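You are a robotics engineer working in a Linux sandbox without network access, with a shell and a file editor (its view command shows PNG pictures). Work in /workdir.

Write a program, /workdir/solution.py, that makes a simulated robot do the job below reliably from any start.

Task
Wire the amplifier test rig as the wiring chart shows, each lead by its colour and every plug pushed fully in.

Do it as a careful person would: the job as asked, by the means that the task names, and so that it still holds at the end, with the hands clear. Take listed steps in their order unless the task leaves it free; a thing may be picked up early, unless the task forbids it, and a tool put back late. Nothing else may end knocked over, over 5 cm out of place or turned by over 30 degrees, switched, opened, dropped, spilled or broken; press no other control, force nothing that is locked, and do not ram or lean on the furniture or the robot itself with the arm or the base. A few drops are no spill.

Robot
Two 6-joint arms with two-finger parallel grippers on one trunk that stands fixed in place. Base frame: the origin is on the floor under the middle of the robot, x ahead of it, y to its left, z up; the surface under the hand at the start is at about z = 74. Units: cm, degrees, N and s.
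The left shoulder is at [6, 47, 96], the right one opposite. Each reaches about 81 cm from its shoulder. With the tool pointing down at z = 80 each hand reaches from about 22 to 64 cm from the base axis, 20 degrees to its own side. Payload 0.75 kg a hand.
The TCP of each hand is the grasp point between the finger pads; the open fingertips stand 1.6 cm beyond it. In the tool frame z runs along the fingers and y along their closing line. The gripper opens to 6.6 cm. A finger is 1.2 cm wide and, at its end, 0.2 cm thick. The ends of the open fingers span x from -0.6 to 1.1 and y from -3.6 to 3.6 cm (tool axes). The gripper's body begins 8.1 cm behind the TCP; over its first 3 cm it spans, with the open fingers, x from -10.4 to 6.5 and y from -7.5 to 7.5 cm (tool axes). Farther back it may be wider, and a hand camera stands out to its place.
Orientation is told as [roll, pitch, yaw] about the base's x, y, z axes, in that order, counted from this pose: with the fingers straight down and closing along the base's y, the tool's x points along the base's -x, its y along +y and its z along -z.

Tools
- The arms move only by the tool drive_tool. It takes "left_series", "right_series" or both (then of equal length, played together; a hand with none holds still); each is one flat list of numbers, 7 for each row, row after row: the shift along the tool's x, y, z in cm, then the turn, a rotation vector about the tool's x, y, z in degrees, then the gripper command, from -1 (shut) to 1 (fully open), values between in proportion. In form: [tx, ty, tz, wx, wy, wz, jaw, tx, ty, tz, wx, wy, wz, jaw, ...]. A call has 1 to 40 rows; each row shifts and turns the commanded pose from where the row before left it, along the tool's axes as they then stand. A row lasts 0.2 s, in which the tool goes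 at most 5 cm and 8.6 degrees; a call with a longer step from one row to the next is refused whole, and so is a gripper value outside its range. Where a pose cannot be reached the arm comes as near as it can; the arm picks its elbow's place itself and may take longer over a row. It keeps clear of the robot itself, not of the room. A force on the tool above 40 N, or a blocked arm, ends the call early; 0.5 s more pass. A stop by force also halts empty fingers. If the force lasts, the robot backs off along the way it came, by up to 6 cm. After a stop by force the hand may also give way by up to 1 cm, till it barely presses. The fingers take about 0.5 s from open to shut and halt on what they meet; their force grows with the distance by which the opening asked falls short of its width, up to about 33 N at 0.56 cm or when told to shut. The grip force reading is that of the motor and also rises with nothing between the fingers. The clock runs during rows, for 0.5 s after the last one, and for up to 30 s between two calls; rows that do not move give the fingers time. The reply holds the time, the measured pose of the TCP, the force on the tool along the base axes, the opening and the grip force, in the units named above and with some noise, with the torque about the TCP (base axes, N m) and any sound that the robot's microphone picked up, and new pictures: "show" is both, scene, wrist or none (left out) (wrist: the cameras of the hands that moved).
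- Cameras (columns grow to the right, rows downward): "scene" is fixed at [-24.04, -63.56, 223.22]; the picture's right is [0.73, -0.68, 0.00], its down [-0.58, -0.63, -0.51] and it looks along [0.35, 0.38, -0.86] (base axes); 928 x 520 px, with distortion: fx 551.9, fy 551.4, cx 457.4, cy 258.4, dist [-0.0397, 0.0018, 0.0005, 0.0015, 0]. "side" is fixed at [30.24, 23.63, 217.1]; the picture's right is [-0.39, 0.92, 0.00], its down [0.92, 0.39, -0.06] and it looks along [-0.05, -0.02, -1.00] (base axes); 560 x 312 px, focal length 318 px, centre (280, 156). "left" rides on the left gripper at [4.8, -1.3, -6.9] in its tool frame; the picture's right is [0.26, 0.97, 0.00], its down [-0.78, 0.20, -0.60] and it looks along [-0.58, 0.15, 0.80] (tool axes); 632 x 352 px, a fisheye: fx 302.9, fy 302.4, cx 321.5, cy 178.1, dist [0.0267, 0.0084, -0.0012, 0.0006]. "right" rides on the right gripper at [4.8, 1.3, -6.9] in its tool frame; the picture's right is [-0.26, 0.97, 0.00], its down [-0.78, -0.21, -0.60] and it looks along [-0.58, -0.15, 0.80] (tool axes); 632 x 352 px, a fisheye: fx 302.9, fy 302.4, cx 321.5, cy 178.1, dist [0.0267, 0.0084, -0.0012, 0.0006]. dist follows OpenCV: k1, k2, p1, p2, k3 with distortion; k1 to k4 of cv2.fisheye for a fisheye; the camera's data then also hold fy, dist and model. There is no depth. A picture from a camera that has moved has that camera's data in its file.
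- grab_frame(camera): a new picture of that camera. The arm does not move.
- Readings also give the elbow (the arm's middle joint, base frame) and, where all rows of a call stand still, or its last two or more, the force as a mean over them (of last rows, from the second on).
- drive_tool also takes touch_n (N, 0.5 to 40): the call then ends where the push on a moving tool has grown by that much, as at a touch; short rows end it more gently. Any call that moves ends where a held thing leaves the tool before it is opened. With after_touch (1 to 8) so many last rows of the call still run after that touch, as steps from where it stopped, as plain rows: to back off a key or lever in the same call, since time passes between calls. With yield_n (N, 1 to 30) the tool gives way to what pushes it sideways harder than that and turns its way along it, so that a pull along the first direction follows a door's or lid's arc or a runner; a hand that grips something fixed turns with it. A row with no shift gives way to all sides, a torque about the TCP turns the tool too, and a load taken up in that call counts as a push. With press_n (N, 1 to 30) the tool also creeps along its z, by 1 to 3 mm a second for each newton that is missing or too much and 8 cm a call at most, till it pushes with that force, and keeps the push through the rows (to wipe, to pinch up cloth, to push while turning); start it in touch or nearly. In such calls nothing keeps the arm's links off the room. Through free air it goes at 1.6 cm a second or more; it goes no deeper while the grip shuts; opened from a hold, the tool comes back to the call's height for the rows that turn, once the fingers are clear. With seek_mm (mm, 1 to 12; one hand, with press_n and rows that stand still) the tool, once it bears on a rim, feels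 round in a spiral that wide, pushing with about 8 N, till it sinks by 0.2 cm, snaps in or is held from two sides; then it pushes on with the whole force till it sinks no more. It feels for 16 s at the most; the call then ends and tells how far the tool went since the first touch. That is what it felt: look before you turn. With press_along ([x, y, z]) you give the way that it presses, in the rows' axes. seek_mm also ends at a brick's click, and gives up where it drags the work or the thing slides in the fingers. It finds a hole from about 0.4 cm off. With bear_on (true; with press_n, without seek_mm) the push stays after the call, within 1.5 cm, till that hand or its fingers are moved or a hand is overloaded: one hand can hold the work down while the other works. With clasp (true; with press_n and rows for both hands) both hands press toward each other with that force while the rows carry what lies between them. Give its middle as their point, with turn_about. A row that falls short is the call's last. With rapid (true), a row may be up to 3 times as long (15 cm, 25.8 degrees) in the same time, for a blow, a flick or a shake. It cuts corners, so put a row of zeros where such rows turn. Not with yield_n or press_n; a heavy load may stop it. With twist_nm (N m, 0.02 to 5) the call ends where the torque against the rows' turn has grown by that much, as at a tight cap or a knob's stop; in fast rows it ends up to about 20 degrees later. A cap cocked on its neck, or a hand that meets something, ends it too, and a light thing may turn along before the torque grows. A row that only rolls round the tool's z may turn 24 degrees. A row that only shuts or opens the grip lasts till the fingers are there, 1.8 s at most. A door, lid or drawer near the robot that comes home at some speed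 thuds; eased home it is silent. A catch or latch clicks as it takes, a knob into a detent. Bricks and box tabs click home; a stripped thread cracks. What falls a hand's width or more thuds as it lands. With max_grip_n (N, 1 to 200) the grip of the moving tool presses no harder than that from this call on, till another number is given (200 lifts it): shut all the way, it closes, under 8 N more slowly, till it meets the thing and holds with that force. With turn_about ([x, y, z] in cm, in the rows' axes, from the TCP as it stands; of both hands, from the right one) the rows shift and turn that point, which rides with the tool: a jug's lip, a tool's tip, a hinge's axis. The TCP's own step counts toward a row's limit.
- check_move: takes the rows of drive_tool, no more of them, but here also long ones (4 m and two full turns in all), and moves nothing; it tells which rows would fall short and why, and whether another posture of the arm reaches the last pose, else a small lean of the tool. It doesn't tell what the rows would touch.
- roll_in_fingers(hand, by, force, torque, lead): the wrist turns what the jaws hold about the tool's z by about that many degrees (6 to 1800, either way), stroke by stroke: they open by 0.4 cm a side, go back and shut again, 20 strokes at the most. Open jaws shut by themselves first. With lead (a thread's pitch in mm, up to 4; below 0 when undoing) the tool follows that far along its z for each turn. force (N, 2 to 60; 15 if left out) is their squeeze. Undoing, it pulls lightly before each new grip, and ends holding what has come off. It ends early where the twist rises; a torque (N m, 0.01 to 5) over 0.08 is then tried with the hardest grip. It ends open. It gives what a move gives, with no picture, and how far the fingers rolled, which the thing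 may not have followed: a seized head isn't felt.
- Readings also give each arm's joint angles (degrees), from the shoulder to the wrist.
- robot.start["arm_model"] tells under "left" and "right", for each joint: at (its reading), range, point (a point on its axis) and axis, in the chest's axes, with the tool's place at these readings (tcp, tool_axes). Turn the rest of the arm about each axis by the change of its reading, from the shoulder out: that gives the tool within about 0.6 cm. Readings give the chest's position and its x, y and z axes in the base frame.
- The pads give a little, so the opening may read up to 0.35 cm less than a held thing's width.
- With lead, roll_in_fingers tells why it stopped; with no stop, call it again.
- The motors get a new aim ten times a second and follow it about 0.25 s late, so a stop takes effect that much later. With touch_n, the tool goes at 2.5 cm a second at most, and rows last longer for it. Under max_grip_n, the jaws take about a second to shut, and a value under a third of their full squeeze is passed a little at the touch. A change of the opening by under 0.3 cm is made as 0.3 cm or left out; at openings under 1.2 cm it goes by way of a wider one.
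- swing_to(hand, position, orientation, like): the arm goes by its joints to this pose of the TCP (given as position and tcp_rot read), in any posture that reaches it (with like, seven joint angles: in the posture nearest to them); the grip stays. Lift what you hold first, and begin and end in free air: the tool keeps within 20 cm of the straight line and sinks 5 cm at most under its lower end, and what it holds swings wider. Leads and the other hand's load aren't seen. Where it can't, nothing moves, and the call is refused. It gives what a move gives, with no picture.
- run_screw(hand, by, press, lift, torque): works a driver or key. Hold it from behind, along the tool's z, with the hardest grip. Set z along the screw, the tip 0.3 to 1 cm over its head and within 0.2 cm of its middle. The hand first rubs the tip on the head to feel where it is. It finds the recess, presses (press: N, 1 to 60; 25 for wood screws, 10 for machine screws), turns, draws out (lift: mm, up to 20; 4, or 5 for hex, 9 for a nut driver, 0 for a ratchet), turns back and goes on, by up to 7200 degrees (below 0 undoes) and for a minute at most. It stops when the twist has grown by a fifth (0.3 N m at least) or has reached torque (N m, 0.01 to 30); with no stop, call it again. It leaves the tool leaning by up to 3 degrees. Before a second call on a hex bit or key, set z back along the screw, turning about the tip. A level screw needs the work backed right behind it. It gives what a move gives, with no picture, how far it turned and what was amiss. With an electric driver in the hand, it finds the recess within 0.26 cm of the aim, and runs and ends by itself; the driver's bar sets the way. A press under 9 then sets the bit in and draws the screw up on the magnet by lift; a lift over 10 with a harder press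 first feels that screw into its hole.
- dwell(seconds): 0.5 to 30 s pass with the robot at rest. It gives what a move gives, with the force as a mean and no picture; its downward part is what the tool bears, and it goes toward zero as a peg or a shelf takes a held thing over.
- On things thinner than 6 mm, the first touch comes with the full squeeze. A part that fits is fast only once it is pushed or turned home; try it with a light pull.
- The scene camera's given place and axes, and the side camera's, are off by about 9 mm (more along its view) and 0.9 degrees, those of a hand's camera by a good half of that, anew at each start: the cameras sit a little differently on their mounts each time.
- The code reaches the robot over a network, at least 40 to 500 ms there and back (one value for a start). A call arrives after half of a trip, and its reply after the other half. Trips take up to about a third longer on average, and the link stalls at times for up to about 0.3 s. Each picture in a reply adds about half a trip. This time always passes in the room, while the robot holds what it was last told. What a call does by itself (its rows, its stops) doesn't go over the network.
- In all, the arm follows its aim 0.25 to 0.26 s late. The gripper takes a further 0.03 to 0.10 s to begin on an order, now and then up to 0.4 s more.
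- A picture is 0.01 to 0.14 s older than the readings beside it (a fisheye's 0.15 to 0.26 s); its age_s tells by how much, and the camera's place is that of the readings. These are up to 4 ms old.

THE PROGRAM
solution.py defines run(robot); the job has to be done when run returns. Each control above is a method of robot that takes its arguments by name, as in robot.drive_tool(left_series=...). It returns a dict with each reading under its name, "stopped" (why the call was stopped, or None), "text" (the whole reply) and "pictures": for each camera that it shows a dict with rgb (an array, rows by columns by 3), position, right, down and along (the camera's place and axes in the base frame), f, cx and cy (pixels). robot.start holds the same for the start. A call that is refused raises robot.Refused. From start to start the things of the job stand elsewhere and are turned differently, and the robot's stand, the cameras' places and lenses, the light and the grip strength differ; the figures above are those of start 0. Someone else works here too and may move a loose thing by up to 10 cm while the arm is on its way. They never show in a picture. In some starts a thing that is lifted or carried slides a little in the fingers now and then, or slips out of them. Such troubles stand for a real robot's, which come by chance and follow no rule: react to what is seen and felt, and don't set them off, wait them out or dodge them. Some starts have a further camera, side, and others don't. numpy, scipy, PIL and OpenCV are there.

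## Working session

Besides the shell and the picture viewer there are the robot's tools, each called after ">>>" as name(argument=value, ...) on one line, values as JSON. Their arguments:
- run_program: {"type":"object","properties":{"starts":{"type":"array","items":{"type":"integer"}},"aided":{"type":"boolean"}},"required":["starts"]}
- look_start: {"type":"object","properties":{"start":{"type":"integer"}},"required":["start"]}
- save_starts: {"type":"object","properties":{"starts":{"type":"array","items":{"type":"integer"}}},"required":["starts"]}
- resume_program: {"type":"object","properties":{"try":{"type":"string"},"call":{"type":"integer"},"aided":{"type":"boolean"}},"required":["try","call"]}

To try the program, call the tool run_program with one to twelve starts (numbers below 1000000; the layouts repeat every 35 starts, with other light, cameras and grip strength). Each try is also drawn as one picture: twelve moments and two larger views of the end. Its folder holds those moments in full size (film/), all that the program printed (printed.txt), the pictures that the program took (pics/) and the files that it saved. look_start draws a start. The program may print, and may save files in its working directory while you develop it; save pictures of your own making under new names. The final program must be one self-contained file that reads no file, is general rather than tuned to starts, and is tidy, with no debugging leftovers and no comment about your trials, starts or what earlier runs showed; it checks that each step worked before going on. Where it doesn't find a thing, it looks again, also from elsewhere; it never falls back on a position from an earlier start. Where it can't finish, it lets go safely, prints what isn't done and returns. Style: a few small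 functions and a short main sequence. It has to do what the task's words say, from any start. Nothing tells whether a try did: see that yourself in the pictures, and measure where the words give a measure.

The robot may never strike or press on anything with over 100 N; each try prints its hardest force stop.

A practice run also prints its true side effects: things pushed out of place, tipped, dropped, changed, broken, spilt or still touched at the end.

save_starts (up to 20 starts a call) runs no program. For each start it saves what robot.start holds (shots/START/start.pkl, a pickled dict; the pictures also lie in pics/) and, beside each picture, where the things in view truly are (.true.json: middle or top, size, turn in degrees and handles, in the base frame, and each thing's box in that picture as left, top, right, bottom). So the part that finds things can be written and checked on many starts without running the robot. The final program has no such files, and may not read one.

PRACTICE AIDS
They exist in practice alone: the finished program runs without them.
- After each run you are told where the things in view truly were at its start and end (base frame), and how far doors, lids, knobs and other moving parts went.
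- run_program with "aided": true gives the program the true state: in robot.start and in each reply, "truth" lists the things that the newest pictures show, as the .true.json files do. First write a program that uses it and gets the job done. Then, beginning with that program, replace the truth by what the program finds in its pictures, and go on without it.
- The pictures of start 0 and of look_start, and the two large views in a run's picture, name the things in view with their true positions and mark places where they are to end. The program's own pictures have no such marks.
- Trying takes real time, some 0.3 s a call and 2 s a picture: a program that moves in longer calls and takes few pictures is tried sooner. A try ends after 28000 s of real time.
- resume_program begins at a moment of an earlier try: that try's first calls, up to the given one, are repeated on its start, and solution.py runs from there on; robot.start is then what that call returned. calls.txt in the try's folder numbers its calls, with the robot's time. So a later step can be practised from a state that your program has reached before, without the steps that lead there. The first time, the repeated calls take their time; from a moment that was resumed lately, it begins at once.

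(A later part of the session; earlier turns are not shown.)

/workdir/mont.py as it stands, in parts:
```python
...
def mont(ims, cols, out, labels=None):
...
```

View /workdir/v/sc6.png

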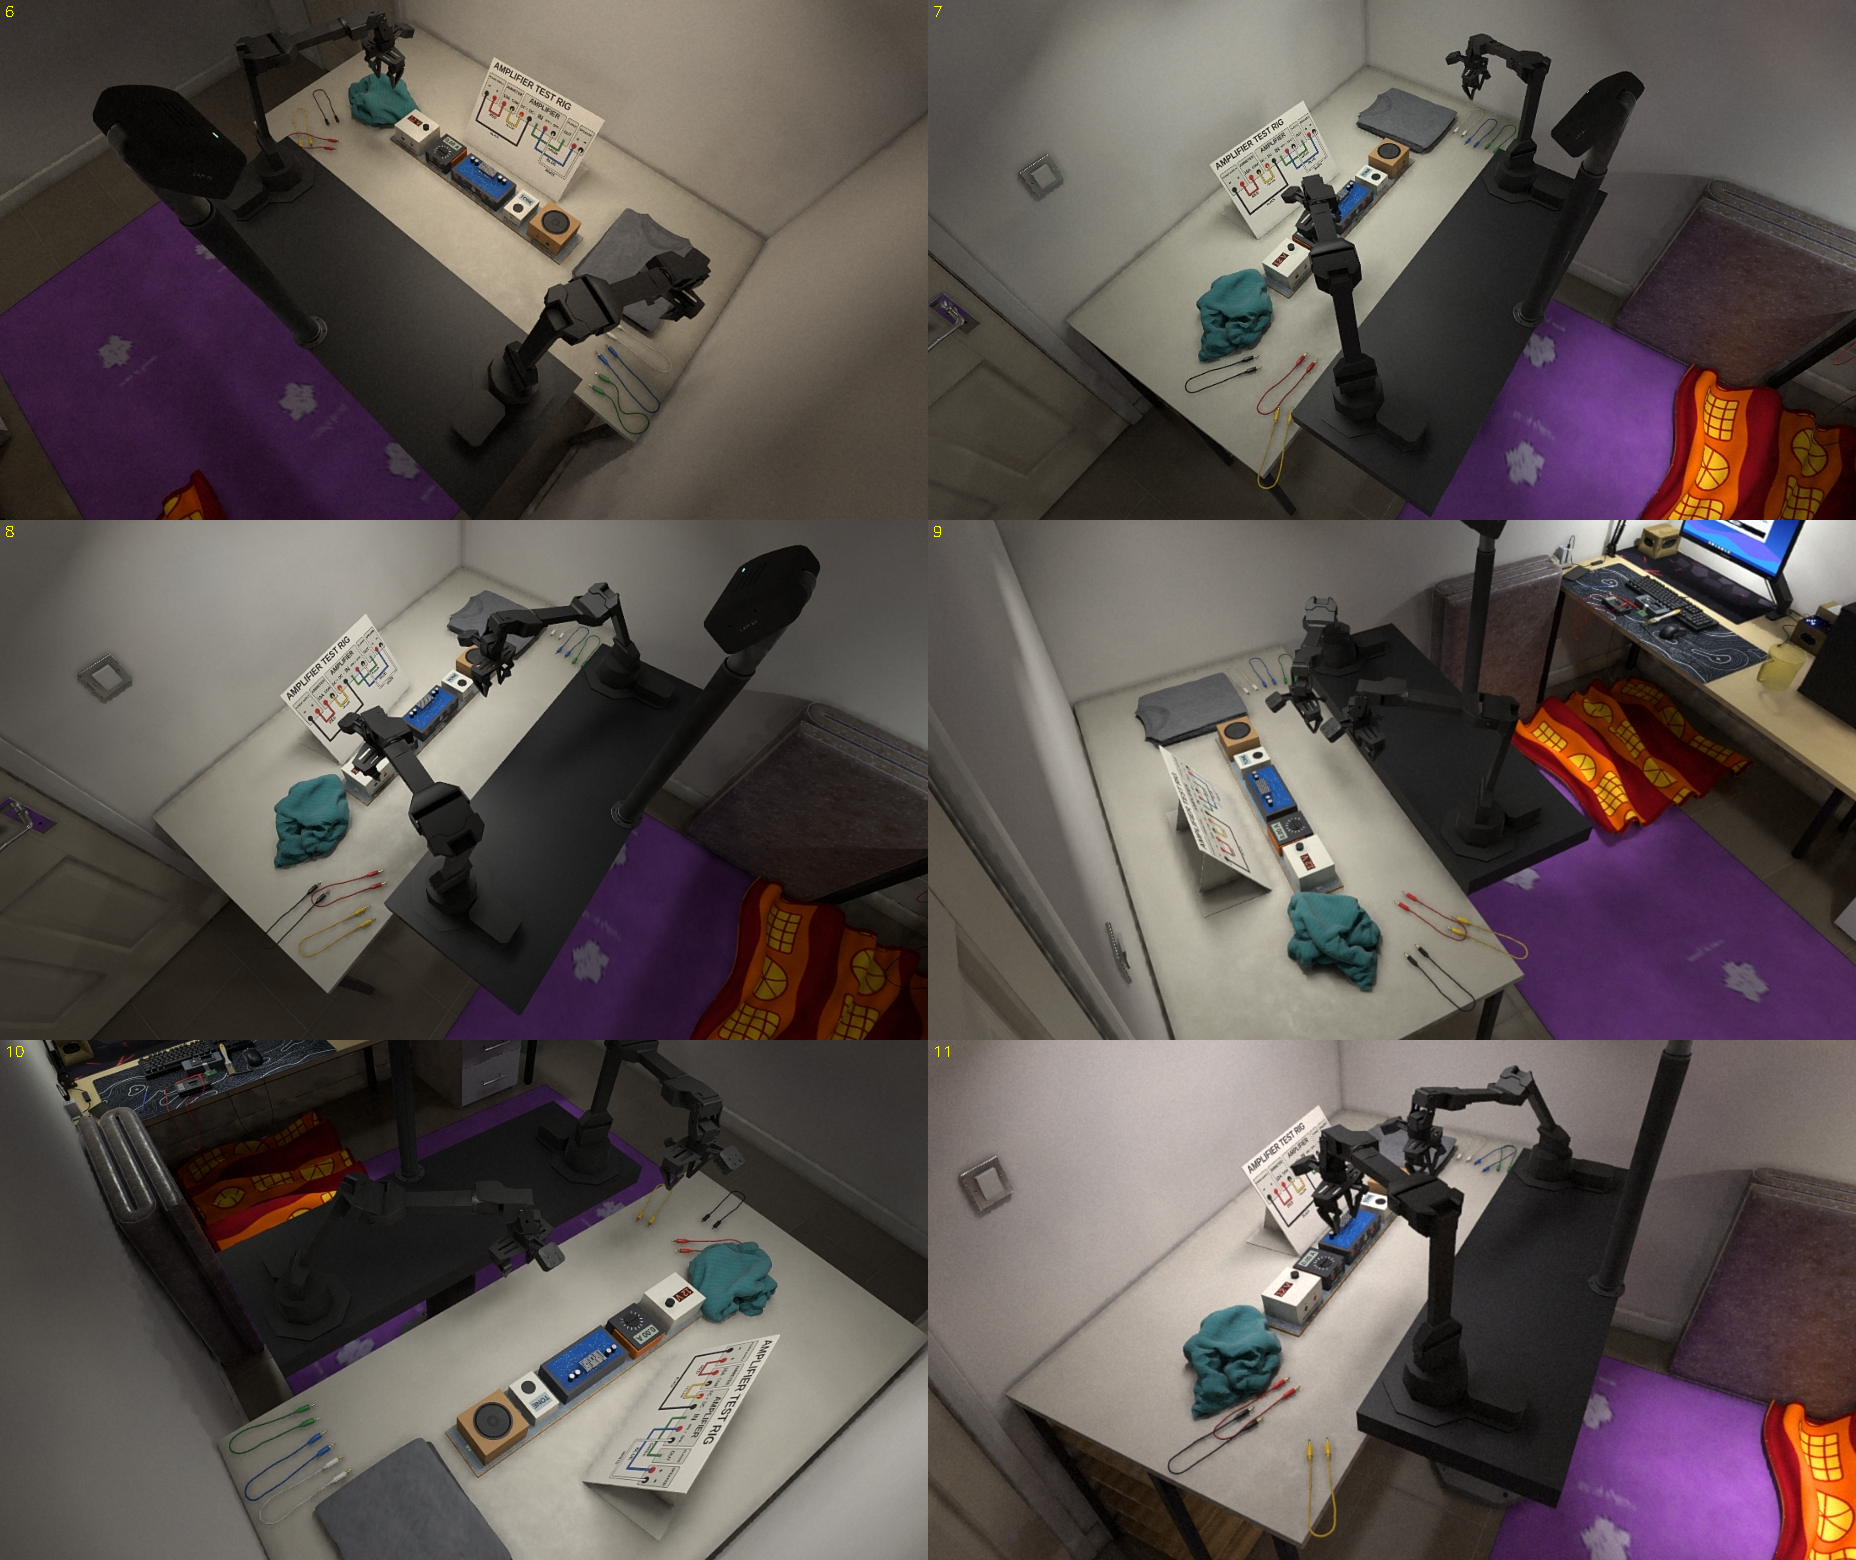

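```bash
cd /workdir; cat > cam.py <<'E'
import numpy as np, cv2, pickle, json
def load(i): return pickle.load(open(f'/workdir/shots/{i}/start.pkl','rb'))
def truth(i):
    return json.load(open(f'/workdir/shots/{i}/pics/000_left.true.json'))['things']
def project(p, X):
    X=np.asarray(X,float)-np.asarray(p['position'])
    x,y,z=X@np.asarray(p['right']),X@np.asarray(p['down']),X@np.asarray(p['along'])
    fy=p.get('fy',p['f']); m=p.get('model')
    if m=='fisheye':
        r=np.hypot(x,y)+1e-12; t=np.arctan2(r,z); k=p['dist']; t2=t*t
        td=t*(1+t2*(k[0]+t2*(k[1]+t2*(k[2]+t2*k[3]))))
        u,v=x/r*td,y/r*td
    else:
        u,v=x/z,y/z
        if m=='radial':
            k1,k2,p1,p2,k3=p['dist']; r2=u*u+v*v; g=1+r2*(k1+r2*(k2+r2*k3))
            u,v=u*g+2*p1*u*v+p2*(r2+2*u*u), v*g+p1*(r2+2*v*v)+2*p2*u*v
    return np.stack([p['f']*u+p['cx'],fy*v+p['cy']],-1)
def plane(p,o,eu,ev,w,h,s):
    U,V=np.meshgrid(np.arange(w)/s,np.arange(h)/s)
    X=np.asarray(o,float)+U[...,None]*np.asarray(eu,float)+V[...,None]*np.asarray(ev,float)
    m=project(p,X).astype(np.float32)
    return cv2.remap(p['rgb'],m[...,0],m[...,1],cv2.INTER_CUBIC)
E
python3 -c "
from cam import *; from mont import *
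ims=[]
for i in range(35):
    p=load(i)['pictures']['side']
    ims.append(plane(p,[90,105,74],[0,-1,0],[-1,0,0],480,200,2.4)[...,::-1])
mont(ims,4,'v/top.png',list(range(35)))
"
```

```text
(no output)
```

View /workdir/v/top.png

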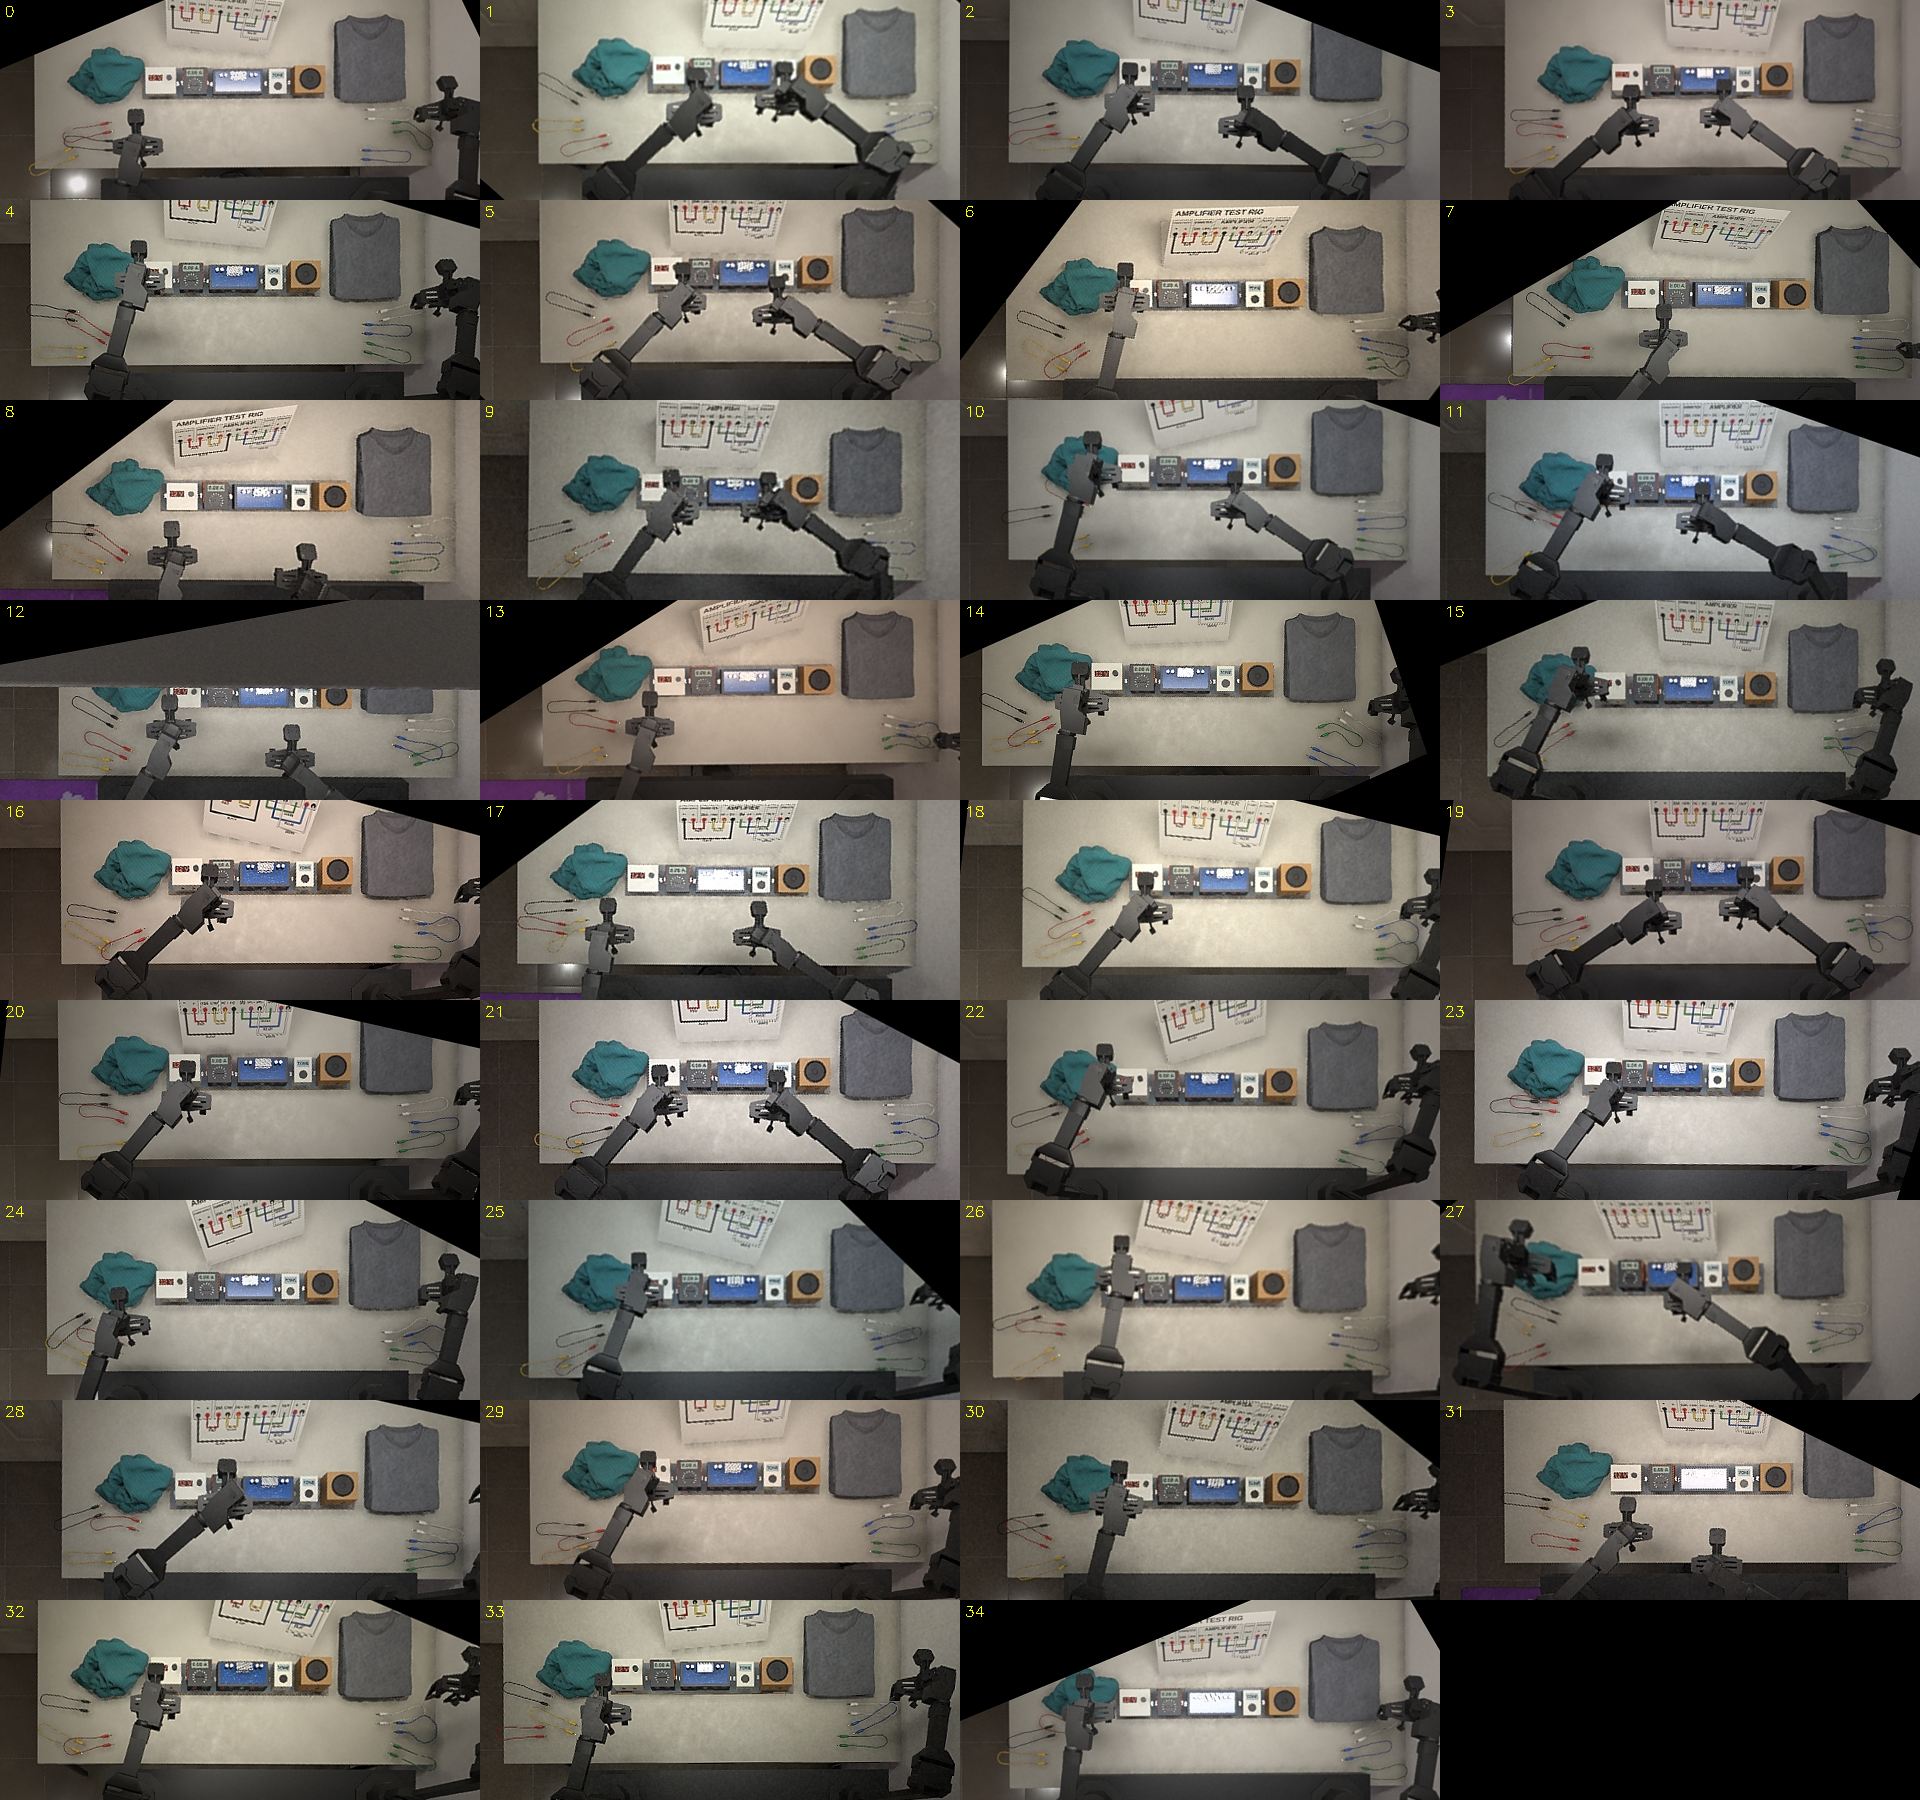

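```bash
cd /workdir; cat > base.py <<'E'
import numpy as np, cv2, pickle
from scipy.spatial.transform import Rotation as Rot
R0=np.diag([-1.,1,-1])
def rot(roll=0,pitch=0,yaw=0): return Rot.from_euler('xyz',[roll,pitch,yaw],degrees=True).as_matrix()@R0
class Rec:
    def __init__(s,robot):
        s.r=robot; s.start=robot.start; s.Refused=robot.Refused; s.n=0; s.f=open('log.pkl','wb'); s.dump('start',{},robot.start)
    def dump(s,name,kw,res):
        pickle.dump((name,kw,res),s.f); s.f.flush()
    def __getattr__(s,name):
        def call(**kw):
            res=getattr(s.r,name)(**kw); s.dump(name,kw,res); return res
        return call
class Arm:
    def __init__(s,robot,side):
        s.robot=robot; s.side=side; s.read(robot.start); s.cp,s.cR=s.p.copy(),s.R.copy(); s.jaw=1
    def read(s,r):
        s.last=r; s.p=np.array(r[s.side+'_position']); s.R=rot(*r[s.side+'_tcp_rot']); s.F=np.array(r[s.side+'_ft_force'])
    def go(s,p=None,R=None,step=3,turn=7,jaw=None,hold=0,show='none',**kw):
        p=s.cp if p is None else np.array(p,float); R=s.cR if R is None else R
        if jaw is not None: s.jaw=jaw
        w=Rot.from_matrix(s.cR.T@R).as_rotvec()
        n=max(1,int(np.ceil(max(np.linalg.norm(p-s.cp)/step,np.degrees(np.linalg.norm(w))/turn))))
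        rows=[];Rk=s.cR
        for k in range(n):
            rows+=list(Rk.T@(p-s.cp)/n)+list(np.degrees(w)/n)+[s.jaw]
            Rk=Rk@Rot.from_rotvec(w/n).as_matrix()
        rows+=([0]*6+[s.jaw])*hold
        r=s.robot.drive_tool(**{s.side+'_series':[float(x) for x in rows]},show=show,**kw)
        s.cp,s.cR=p.copy(),R.copy(); s.read(r)
        print(s.side,'t',r['time'],'cmd',p.round(2),'err',(s.p-p).round(2),'rerr',np.degrees(Rot.from_matrix(s.R@R.T).as_rotvec()).round(1),'F',s.F,'w',r[s.side+'_gripper_width'],r['stopped'])
        return r
E
cat base.py > solution.py; cat >> solution.py <<'E'
def run(robot):
    robot=Rec(robot)
    L,Rr=Arm(robot,'left'),Arm(robot,'right')
    Rr.go([35,-45,100],rot())
    L.go([38,38,92],rot(),hold=2,show='wrist')
    print(L.last['text'])
    for y in (38,30,22,14,6):
        L.go([40,y,81],rot(0,-20,0),hold=2,show='wrist')
    L.go([55,15,96],rot(0,-45,0),hold=2,show='wrist')
    L.go([55,5,96],rot(0,-45,0),hold=2,show='wrist')
    L.go([35,40,96],rot(),hold=2)
    Rr.go([35,-25,92],rot())
    for y in (-25,-17,-9,-1,7):
        Rr.go([40,y,81],rot(0,-20,0),hold=2,show='wrist')
    for y in (7,-1,-9,-17,-25):
        Rr.go([45,y,80],rot(0,0,0),hold=2,show='wrist')
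    Rr.go([35,-25,92],rot())
E
```

```text
(no output)
```

>>> run_program(starts=[0], aided=true)

```text
start 0: the program ran to its end; ended at 45 s after 22 calls; force stops 0; side effects: none; picture: runs/003_start0/film.png
truly, at the start (base frame, cm): patch lead middle [36.1, 70.9, 74.2]; banana plug middle [36.5, 59.5, 74.6], turned -168.0 degrees; banana plug middle [40.2, 60.3, 74.6], turned -168.0 degrees; patch lead middle [23.2, 85.1, 74.2]; banana plug middle [26.0, 74.1, 74.6], turned -156.0 degrees; banana plug middle [29.4, 75.7, 74.6], turned -156.0 degrees; patch lead middle [32.1, 69.8, 74.4]; banana plug middle [29.0, 58.7, 74.6], turned 178.0 degrees; banana plug middle [32.8, 58.6, 74.6], turned 178.0 degrees; patch lead middle [34.0, -70.1, 74.2]; jack plug middle [35.7, -60.9, 74.6], turned 8.0 degrees; jack plug middle [39.5, -60.4, 74.6], turned 8.0 degrees; patch lead middle [25.6, -58.8, 74.2]; banana plug middle [24.3, -47.5, 74.6], turned -3.0 degrees; banana plug middle [28.1, -47.7, 74.6], turned -3.0 degrees; patch lead middle [43.2, -60.8, 74.2]
truly, at the end (base frame, cm): patch lead middle [36.1, 70.9, 74.2]; banana plug middle [36.5, 59.5, 74.6], turned -168.0 degrees; banana plug middle [40.2, 60.3, 74.6], turned -168.0 degrees; patch lead middle [23.2, 85.1, 74.2]; banana plug middle [26.0, 74.1, 74.6], turned -156.0 degrees; banana plug middle [29.4, 75.7, 74.6], turned -156.0 degrees; patch lead middle [32.1, 69.8, 74.4]; banana plug middle [29.0, 58.7, 74.6], turned 178.0 degrees; banana plug middle [32.8, 58.6, 74.6], turned 178.0 degrees; patch lead middle [34.0, -70.1, 74.2]; jack plug middle [35.7, -60.9, 74.6], turned 8.0 degrees; jack plug middle [39.5, -60.4, 74.6], turned 8.0 degrees; patch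 lead middle [25.6, -58.8, 74.2]; banana plug middle [24.3, -47.5, 74.6], turned -3.0 degrees; banana plug middle [28.1, -47.7, 74.6], turned -3.0 degrees; patch lead middle [43.2, -60.8, 74.2]

right_gripper_width: 6.59
right_gripper_force: 0.0
right_joint angles: [4.1, -10.8, 0.0, 114.3, -0.1, 77.0, 4.0]
right_elbow: [6.2, -47.0, 126.6]
left joints allow a turn about the tool's z of: [190.0, -160.0]
chest position: [-0.01, -0.01, 96.0]
chest axes: [[1.0, 0.0, 0.0], [0.0, 1.0, 0.0], [0.0, 0.0, 1.0]]
left t 6.0 cmd [40. 38. 81.] err [0.55 0.07 0.61] rerr [-0.2 -0.5  0.1] F [ 3.5 -0.8  5.7] w 6.59 None
left t 7.8 cmd [40. 30. 81.] err [-0.06  0.37  0.18] rerr [0.1 0.1 0.1] F [-9.3  7.5  3. ] w 6.59 None
left t 9.6 cmd [40. 22. 81.] err [-0.09  0.49  0.1 ] rerr [ 0.4 -0.  -0.1] F [-9.8  9.7  2.7] w 6.59 None
left t 11.5 cmd [40. 14. 81.] err [ 0.12  0.46 -0.13] rerr [ 0.5 -0.  -0. ] F [-8.9 12.3  2.6] w 6.59 None
left t 13.3 cmd [40.  6. 81.] err [-0.08  0.44 -0.21] rerr [ 0.7 -0.  -0.1] F [-8.5 15.9  0.8] w 6.59 None
left t 16.1 cmd [55. 15. 96.] err [-0.07  0.31 -2.49] rerr [2.  2.2 0.2] F [-1.6 -0.3 -6. ] w 6.59 None
left t 18.1 cmd [55.  5. 96.] err [ 0.09  0.32 -0.31] rerr [0.6 0.3 0.2] F [-16.1  20.2  -3.6] w 6.59 None
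left t 22.1 cmd [35. 40. 96.] err [ 0.12 -0.23 -0.38] rerr [ 0.4  0.4 -0.2] F [12.9 -4.4 -0.4] w 6.59 None
right t 24.7 cmd [ 35. -25.  92.] err [-0.12 -0.44 -0.11] rerr [-0.8 -0.1 -0. ] F [-8.4 -8.4  0.5] w 6.59 None
right t 26.8 cmd [ 40. -25.  81.] err [ 0.42 -0.22  0.38] rerr [-0.5 -0.6 -0.5] F [1.7 1.4 5.4] w 6.59 None
right t 28.6 cmd [ 40. -17.  81.] err [ 0.1  -0.49 -0.01] rerr [-0.8 -0.3 -0.2] F [ -9.  -10.1   2.1] w 6.59 None
right t 30.4 cmd [40. -9. 81.] err [ 0.3  -0.62 -0.21] rerr [-0.9 -0.3 -0.1] F [ -8.4 -12.8   2.7] w 6.59 None
right t 32.2 cmd [40. -1. 81.] err [ 0.34 -0.63 -0.42] rerr [-1.  -0.3 -0.4] F [ -6.1 -11.1   1.7] w 6.59 None
right t 34.1 cmd [40.  7. 81.] err [ 0.27 -0.63 -0.42] rerr [-1.  -0.5 -0.1] F [-10.8 -22.5   2.6] w 6.59 None
right t 35.1 cmd [45.  7. 80.] err [-4.74 -0.61  0.6 ] rerr [ -1.  -20.6   0.1] F [ -9.8 -21.1   2.8] w 6.59 None
right t 36.9 cmd [45. -1. 80.] err [-5.45 -0.9  -1.37] rerr [ -2.7 -19.3   0.7] F [10.3 19.7 -6. ] w 6.59 None
right t 38.8 cmd [45. -9. 80.] err [-5.35 -0.72 -0.98] rerr [ -2.3 -19.3   0.5] F [ 9.1 14.4 -6.2] w 6.59 None
right t 40.6 cmd [ 45. -17.  80.] err [-5.31 -0.66 -0.41] rerr [ -1.9 -19.4   0.2] F [ 8.9 11.3 -5.8] w 6.59 None
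right t 42.4 cmd [ 45. -25.  80.] err [-5.03 -0.43  0.06] rerr [ -1.5 -19.4   0.2] F [10.2  9.5 -5.6] w 6.59 None
right t 44.4 cmd [ 35. -25.  92.] err [-8.18 -0.26 -3.63] rerr [ -1.1 -20.4   0.4] F [ 6.6  9.3 -3.8] w 6.59 None
```

```bash
cd /workdir; ls runs/003_start0 runs/003_start0/pics; head -30 runs/003_start0/printed.txt; cat > lg.py <<'E'
import pickle, glob, numpy as np, cv2
def log(run):
    d=glob.glob(f'/workdir/runs/{run:03d}_*')[0] if isinstance(run,int) else run
    out=[]
    with open(d+'/log.pkl','rb') as f:
        while True:
            try: out.append(pickle.load(f))
            except EOFError: break
    return out
E
python3 -c "
from lg import *; from mont import *
L=log(3)
print(L[17][2]['text'])
print(L[3][2].keys())
ims=[];lab=[]
for k,(n,kw,r) in enumerate(L[1:],1):
    for c,p in r.get('pictures',{}).items(): ims.append(p['rgb'][::-1,::-1,::-1].copy()); lab.append(k)
mont(ims[:12],3,'v/a.png',lab)
"
```

```text
runs/003_start0:
calls.txt
film
film.png
log.pkl
pics
printed.txt
solution.py

runs/003_start0/pics:
000_left.json
000_left.png
000_right.json
000_right.png
000_scene.json
000_scene.png
000_side.json
000_side.png
002_left.json
002_left.png
003_left.json
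003_left.png
005_left.json
005_left.png
006_left.json
006_left.png
007_left.json
007_left.png
009_left.json
009_left.png
010_left.json
010_left.png
011_left.json
011_left.png
016_right.json
016_right.png
017_right.json
017_right.png
018_right.json
018_right.png
020_right.json
020_right.png
021_right.json
021_right.png
022_right.json
022_right.png
023_right.json
023_right.png
025_right.json
025_right.png
026_right.json
026_right.png
027_right.json
027_right.png
right t 1.7 cmd [ 35. -45. 100.] err [ 0.27 -0.06 -0.39] rerr [-0.1  0.3  0. ] F [12.6 -0.3  0.6] w 6.59 None
left t 4.0 cmd [38. 38. 92.] err [-0.38  0.17  0.18] rerr [ 0.1  0.1 -0. ] F [-9.   3.4  1.1] w 6.59 None
time: 4.0
left_position: [37.62, 38.17, 92.18]
left_tcp_rot: [0.1, 0.1, 0.0]
left_ft_force: [-9.0, 3.4, 1.1]
left_mean force: [-7.39, 2.86, 0.91]
left_torque: [0.16, 0.23, -0.06]
left_gripper_width: 6.59
left_gripper_force: 0.0
left_joint angles: [15.7, 0.5, 0.0, 116.8, -0.1, 62.8, 15.6]
left_elbow: [12.01, 45.32, 125.89]
right_position: [35.16, -44.93, 99.61]
right_tcp_rot: [-0.1, 0.4, 0.1]
right_ft_force: [11.3, -0.6, 0.5]
right_mean force: [11.47, -0.47, -0.05]
right_torque: [0.09, -0.33, 0.04]
right_gripper_width: 6.59
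right_gripper_force: 0.0
right_joint angles: [4.1, -10.8, 0.0, 114.3, -0.1, 77.0, 4.0]
right_elbow: [6.2, -47.0, 126.6]
left joints allow a turn about the tool's z of: [190.0, -160.0]
chest position: [-0.01, -0.01, 96.0]
chest axes: [[1.0, 0.0, 0.0], [0.0, 1.0, 0.0], [0.0, 0.0, 1.0]]
left t 6.0 cmd [40. 38. 81.] err [0.55 0.07 0.61] rerr [-0.2 -0.5  0.1] F [ 3.5 -0.8  5.7] w 6.59 None
left t 7.8 cmd [40. 30. 81.] err [-0.06  0.37  0.18] rerr [0.1 0.1 0.1] F [-9.3  7.5  3. ] w 6.59 None
left t 9.6 cmd [40. 22. 81.] err [-0.09  0.49  0.1 ] rerr [ 0.4 -0.  -0.1] F [-9.8  9.7  2.7] w 6.59 None
left t 11.5 cmd [40. 14. 81.] err [ 0.12  0.46 -0.13] rerr [ 0.5 -0.  -0. ] F [-8.9 12.3  2.6] w 6.59 None
left t 13.3 cmd [40.  6. 81.] err [-0.08  0.44 -0.21] rerr [ 0.7 -0.  -0.1] F [-8.5 15.9  0.8] w 6.59 None
left t 16.1 cmd [55. 15. 96.] err [-0.07  0.31 -2.49] rerr [2.  2.2 0.2] F [-1.6 -0.3 -6. ] w 6.59 None
time: 35.1
left_position: [34.92, 39.85, 95.61]
left_tcp_rot: [0.4, 0.6, -0.1]
left_ft_force: [6.5, -2.8, -1.6]
left_torque: [0.05, -0.13, 0.01]
left_gripper_width: 6.59
left_gripper_force: 0.1
left_joint angles: [14.0, -7.3, 0.0, 118.7, -0.2, 69.3, 14.0]
left_elbow: [8.0, 46.51, 126.5]
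right_position: [40.26, 6.39, 80.6]
right_tcp_rot: [-1.1, -20.6, 0.3]
right_ft_force: [-9.8, -21.1, 2.8]
right_torque: [0.28, -0.24, 0.1]
right_gripper_width: 6.59
right_gripper_force: 0.0
right_joint angles: [63.1, 70.5, 0.0, 21.7, -19.0, 79.7, 65.0]
right_elbow: [19.72, -20.0, 100.4]
right hand out of reach, approached as far as the arm can: row 1 (row 1: joint 2 at its end (1 is at the shoulder); short by 1.8 cm and 7.0 degrees)
right joints allow a turn about the tool's z of: [110.0, -240.0]
chest position: [-0.01, -0.01, 96.0]
chest axes: [[1.0, 0.0, 0.0], [0.0, 1.0, 0.0], [0.0, 0.0, 1.0]]
dict_keys(['stopped', 'text', 'time', 'left_position', 'left_tcp_rot', 'left_ft_force', 'left_mean force', 'left_torque', 'left_gripper_width', 'left_gripper_force', 'left_joint angles', 'left_elbow', 'right_position', 'right_tcp_rot', 'right_ft_force', 'right_mean force', 'right_torque', 'right_gripper_width', 'right_gripper_force', 'right_joint angles', 'right_elbow', "left joints allow a turn about the tool's z of", 'chest position', 'chest axes', 'truth', 'pictures'])
```

View /workdir/v/a.png

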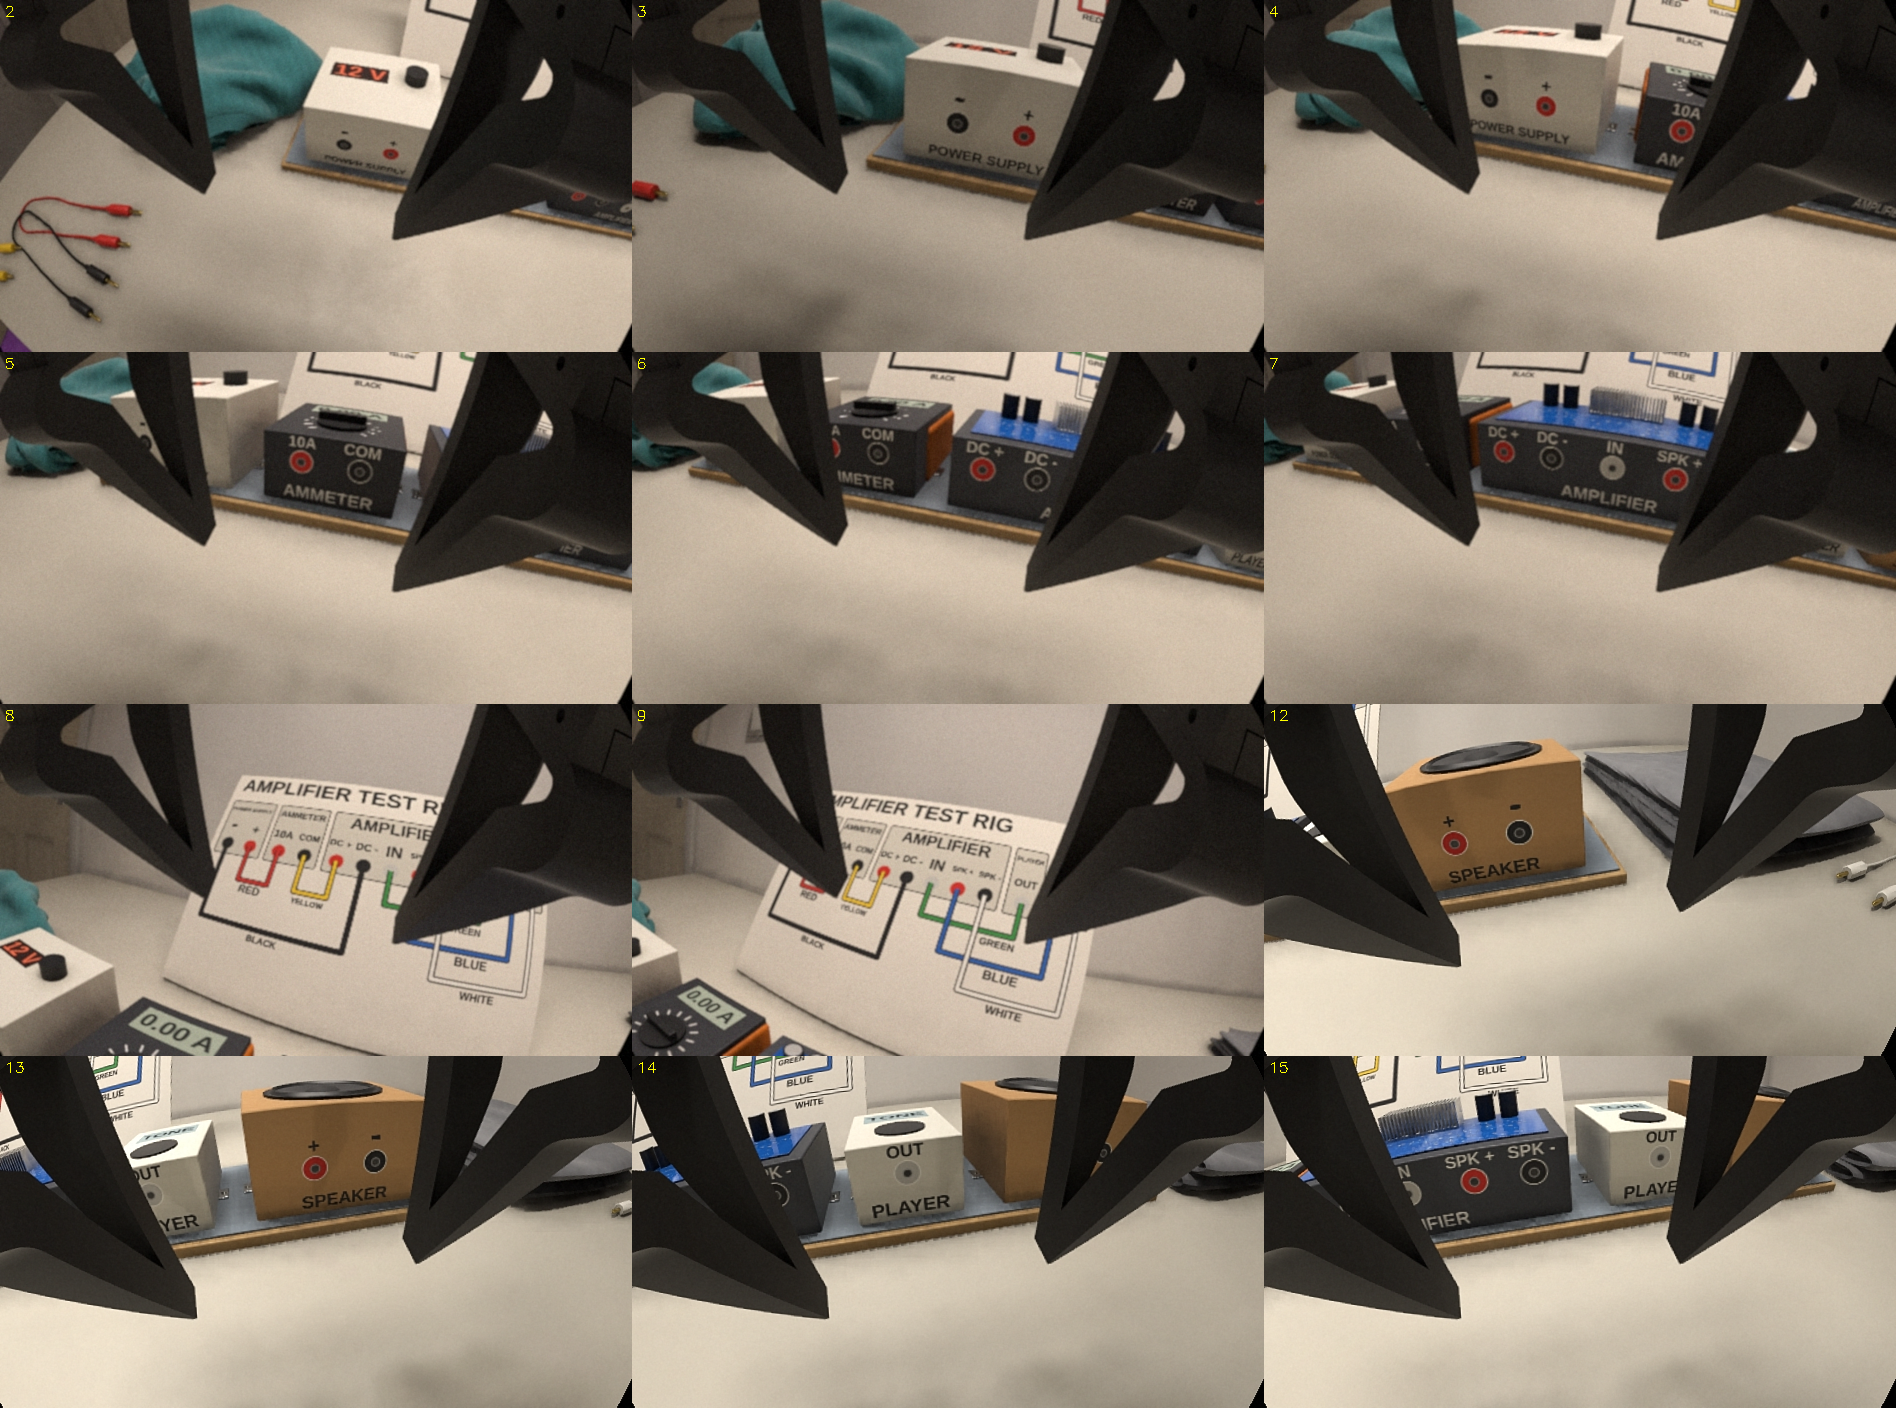

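```bash
cd /workdir; cat > t1.py <<'E'
from cam import *; from mont import *; from lg import *
from scipy.optimize import least_squares
# chart rectified per start by SIFT-free ECC is overkill: crop + enlarge around it
ims=[]
for i in range(35):
    p=load(i)['pictures']['scene']
    c=project(p,[72,10,87]); 
    s=p['f']/np.linalg.norm(p['position']-[72,10,87])*27
    a=project(p,[72,0,87])-project(p,[72,20,87]); ang=np.degrees(np.arctan2(a[1],a[0]))
    M=cv2.getRotationMatrix2D((float(c[0]),float(c[1])),ang,135/s); M[:,2]+=np.array([135,105])-c
    ims.append(cv2.warpAffine(p['rgb'],M,(270,210),flags=cv2.INTER_CUBIC)[...,::-1])
mont(ims,7,'v/a.png',list(range(35)))
E
python3 t1.py
```

```text
(no output)
```

View /workdir/v/a.png

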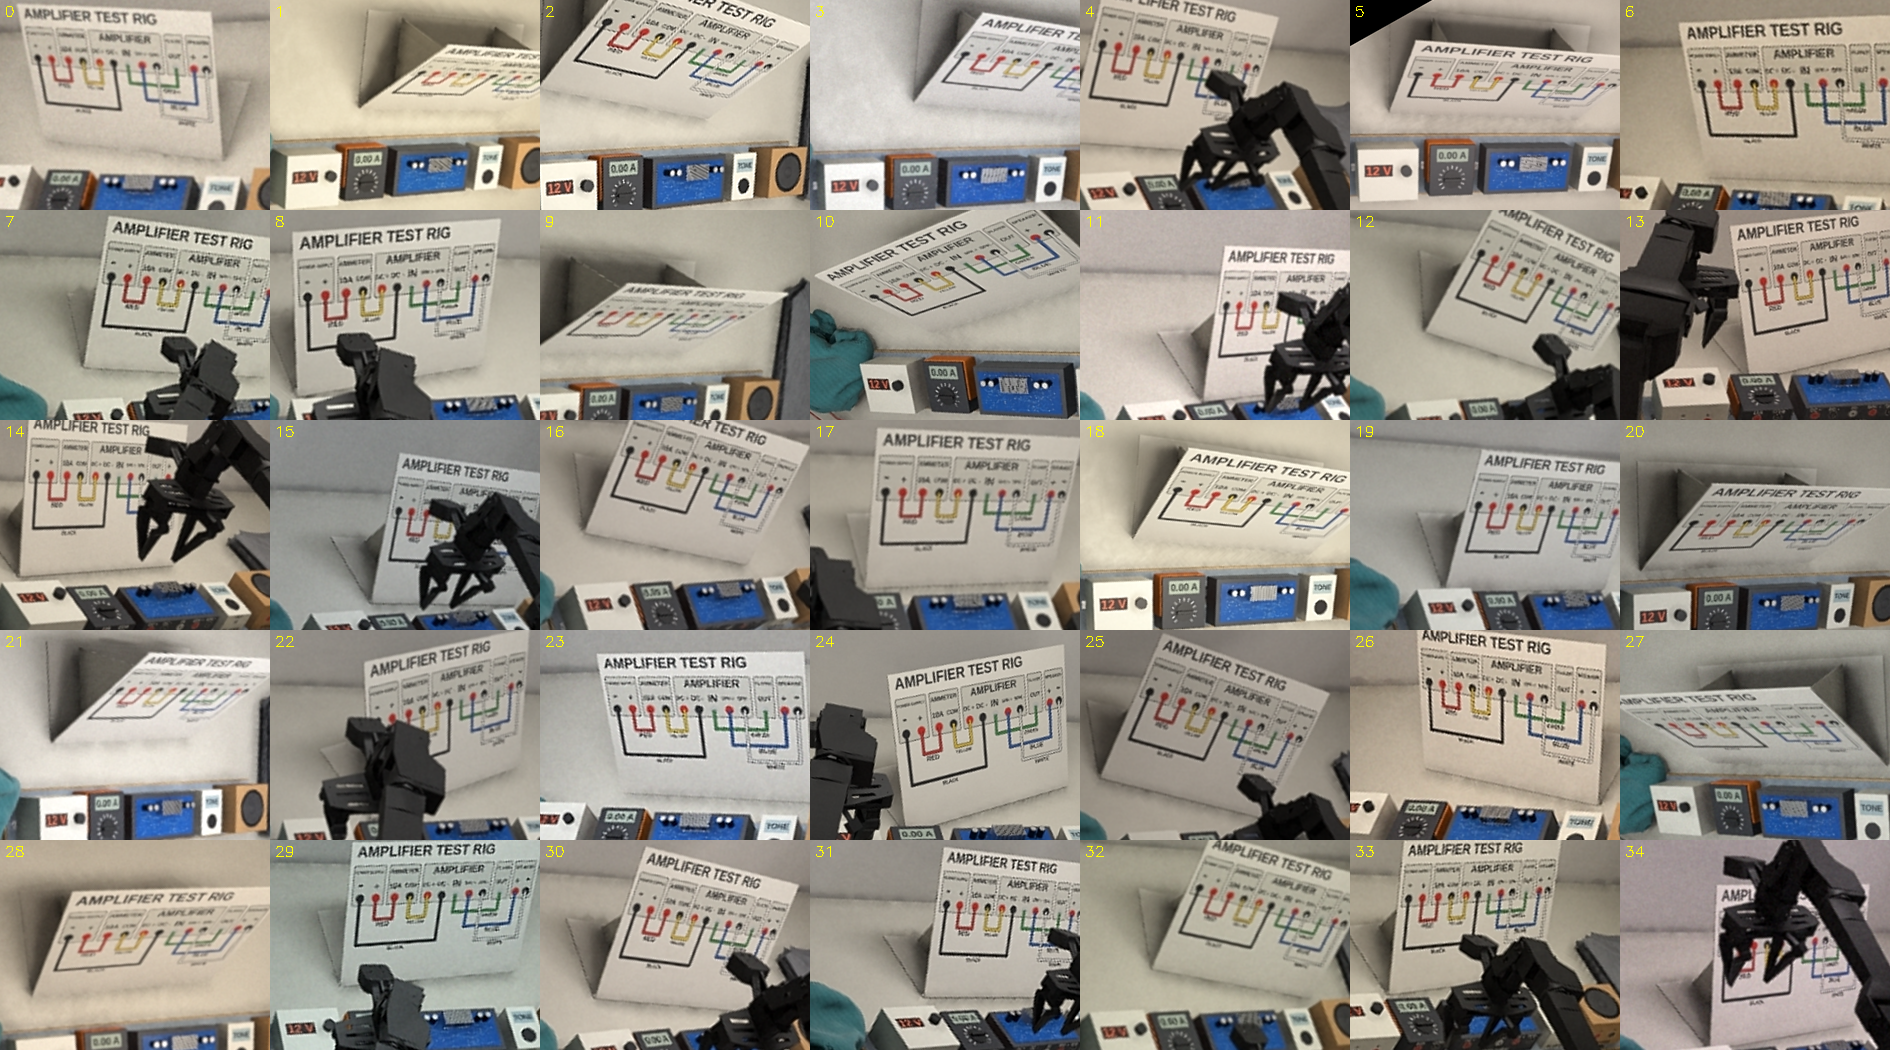

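```bash
cd /workdir; cat >> cam.py <<'E'
def rays(p,uv):
    uv=np.asarray(uv,float); u=(uv[...,0]-p['cx'])/p['f']; v=(uv[...,1]-p['cy'])/p.get('fy',p['f'])
    if p.get('model')=='fisheye':
        td=np.hypot(u,v)+1e-12; t=td.copy(); k=p['dist']
        for _ in range(8):
            t2=t*t; t=td/(1+t2*(k[0]+t2*(k[1]+t2*(k[2]+t2*k[3]))))
        x,y,z=u/td*np.sin(t),v/td*np.sin(t),np.cos(t)
    else: x,y,z=u,v,np.ones_like(u)
    d=x[...,None]*p['right']+y[...,None]*p['down']+z[...,None]*p['along']
    return d/np.linalg.norm(d,axis=-1,keepdims=True)
E
cat > t2.py <<'E'
from cam import *; from mont import *; from lg import *
L=log(3)
obs={3:{0:(325,123),1:(392,135)},4:{0:(225,98),1:(281,106),2:(417,131)},5:{2:(301,109),3:(360,119)},6:{3:(246,101),4:(350,117),5:(405,128)},7:{4:(240,100),5:(287,105),6:(348,116),7:(411,127)},12:{10:(190,139),11:(255,128)},13:{9:(152,139),10:(315,112),11:(375,105)},14:{9:(276,117)},15:{7:(210,125),8:(270,115),9:(396,101)},2:{0:(344,145),1:(391,154)}}
for s in range(12):
    A=np.zeros((3,3));b=np.zeros(3);n=0;out=[]
    for k,o in obs.items():
        if s in o:
            p=list(L[k][2]['pictures'].values())[0]; d=rays(p,[631-o[s][0],351-o[s][1]])
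            M=np.eye(3)-np.outer(d,d);A+=M;b+=M@p['position'];n+=1
            out.append((p['position']+d*(50-p['position'][0])/d[0]).round(2)[1:])
    print(s,n,np.linalg.solve(A,b).round(2) if n>1 else None,*out)
from scipy.spatial.transform import Rotation as Rot
from base import rot
for k in (2,3,12):
    r=L[k][2]; side,p=list(r['pictures'].items())[0]; R=rot(*r[side+'_tcp_rot'])
    print(side,R.T@(p['position']-r[side+'_position']),(R.T@np.array([p['right'],p['down'],p['along']]).T).T.round(4))
E
python3 t2.py
```

```text
0 3 [51.26 39.05 78.65] [39.25 79.23] [38.46 79.03] [38.46 80.26]
1 3 [51.31 34.77 78.71] [35.28 79.32] [34.53 79.06] [34.45 80.34]
2 2 [51.92 25.76 78.28] [26.1  79.13] [25.3  79.02]
3 2 [51.81 21.7  78.22] [21.65 79.05] [20.88 78.88]
4 2 [52.09 14.37 77.98] [14.24 78.93] [13.37 78.75]
5 2 [51.75 10.69 78.18] [10.92 78.92] [10.16 78.86]
6 1 None [ 6.35 78.81]
7 2 [51.72  2.27 78.2 ] [ 2.54 78.88] [ 2.05 78.89]
8 1 None [-1.5  78.81]
9 3 [50.39 -9.85 78.63] [-10.07  79.11] [-9.76 78.76] [-9.71 78.48]
10 2 [ 50.19 -20.1   78.91] [-20.16  79.19] [-20.08  78.79]
11 2 [ 50.01 -24.07  78.84] [-24.06  79.03] [-24.1   78.65]
left [ 4.74212283 -1.25788246 -6.94394001] [[ 2.552e-01  9.669e-01  1.000e-04]
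 [-7.753e-01  2.047e-01 -5.976e-01]
 [-5.778e-01  1.524e-01  8.019e-01]]
left [ 4.69245634 -1.26026042 -6.87460523] [[ 2.561e-01  9.666e-01 -3.000e-04]
 [-7.753e-01  2.053e-01 -5.972e-01]
 [-5.772e-01  1.532e-01  8.020e-01]]
right [ 4.84732354  1.37320759 -6.91938259] [[-0.2556  0.9667  0.    ]
 [-0.7756 -0.205  -0.5969]
 [-0.5772 -0.1526  0.8021]]
```

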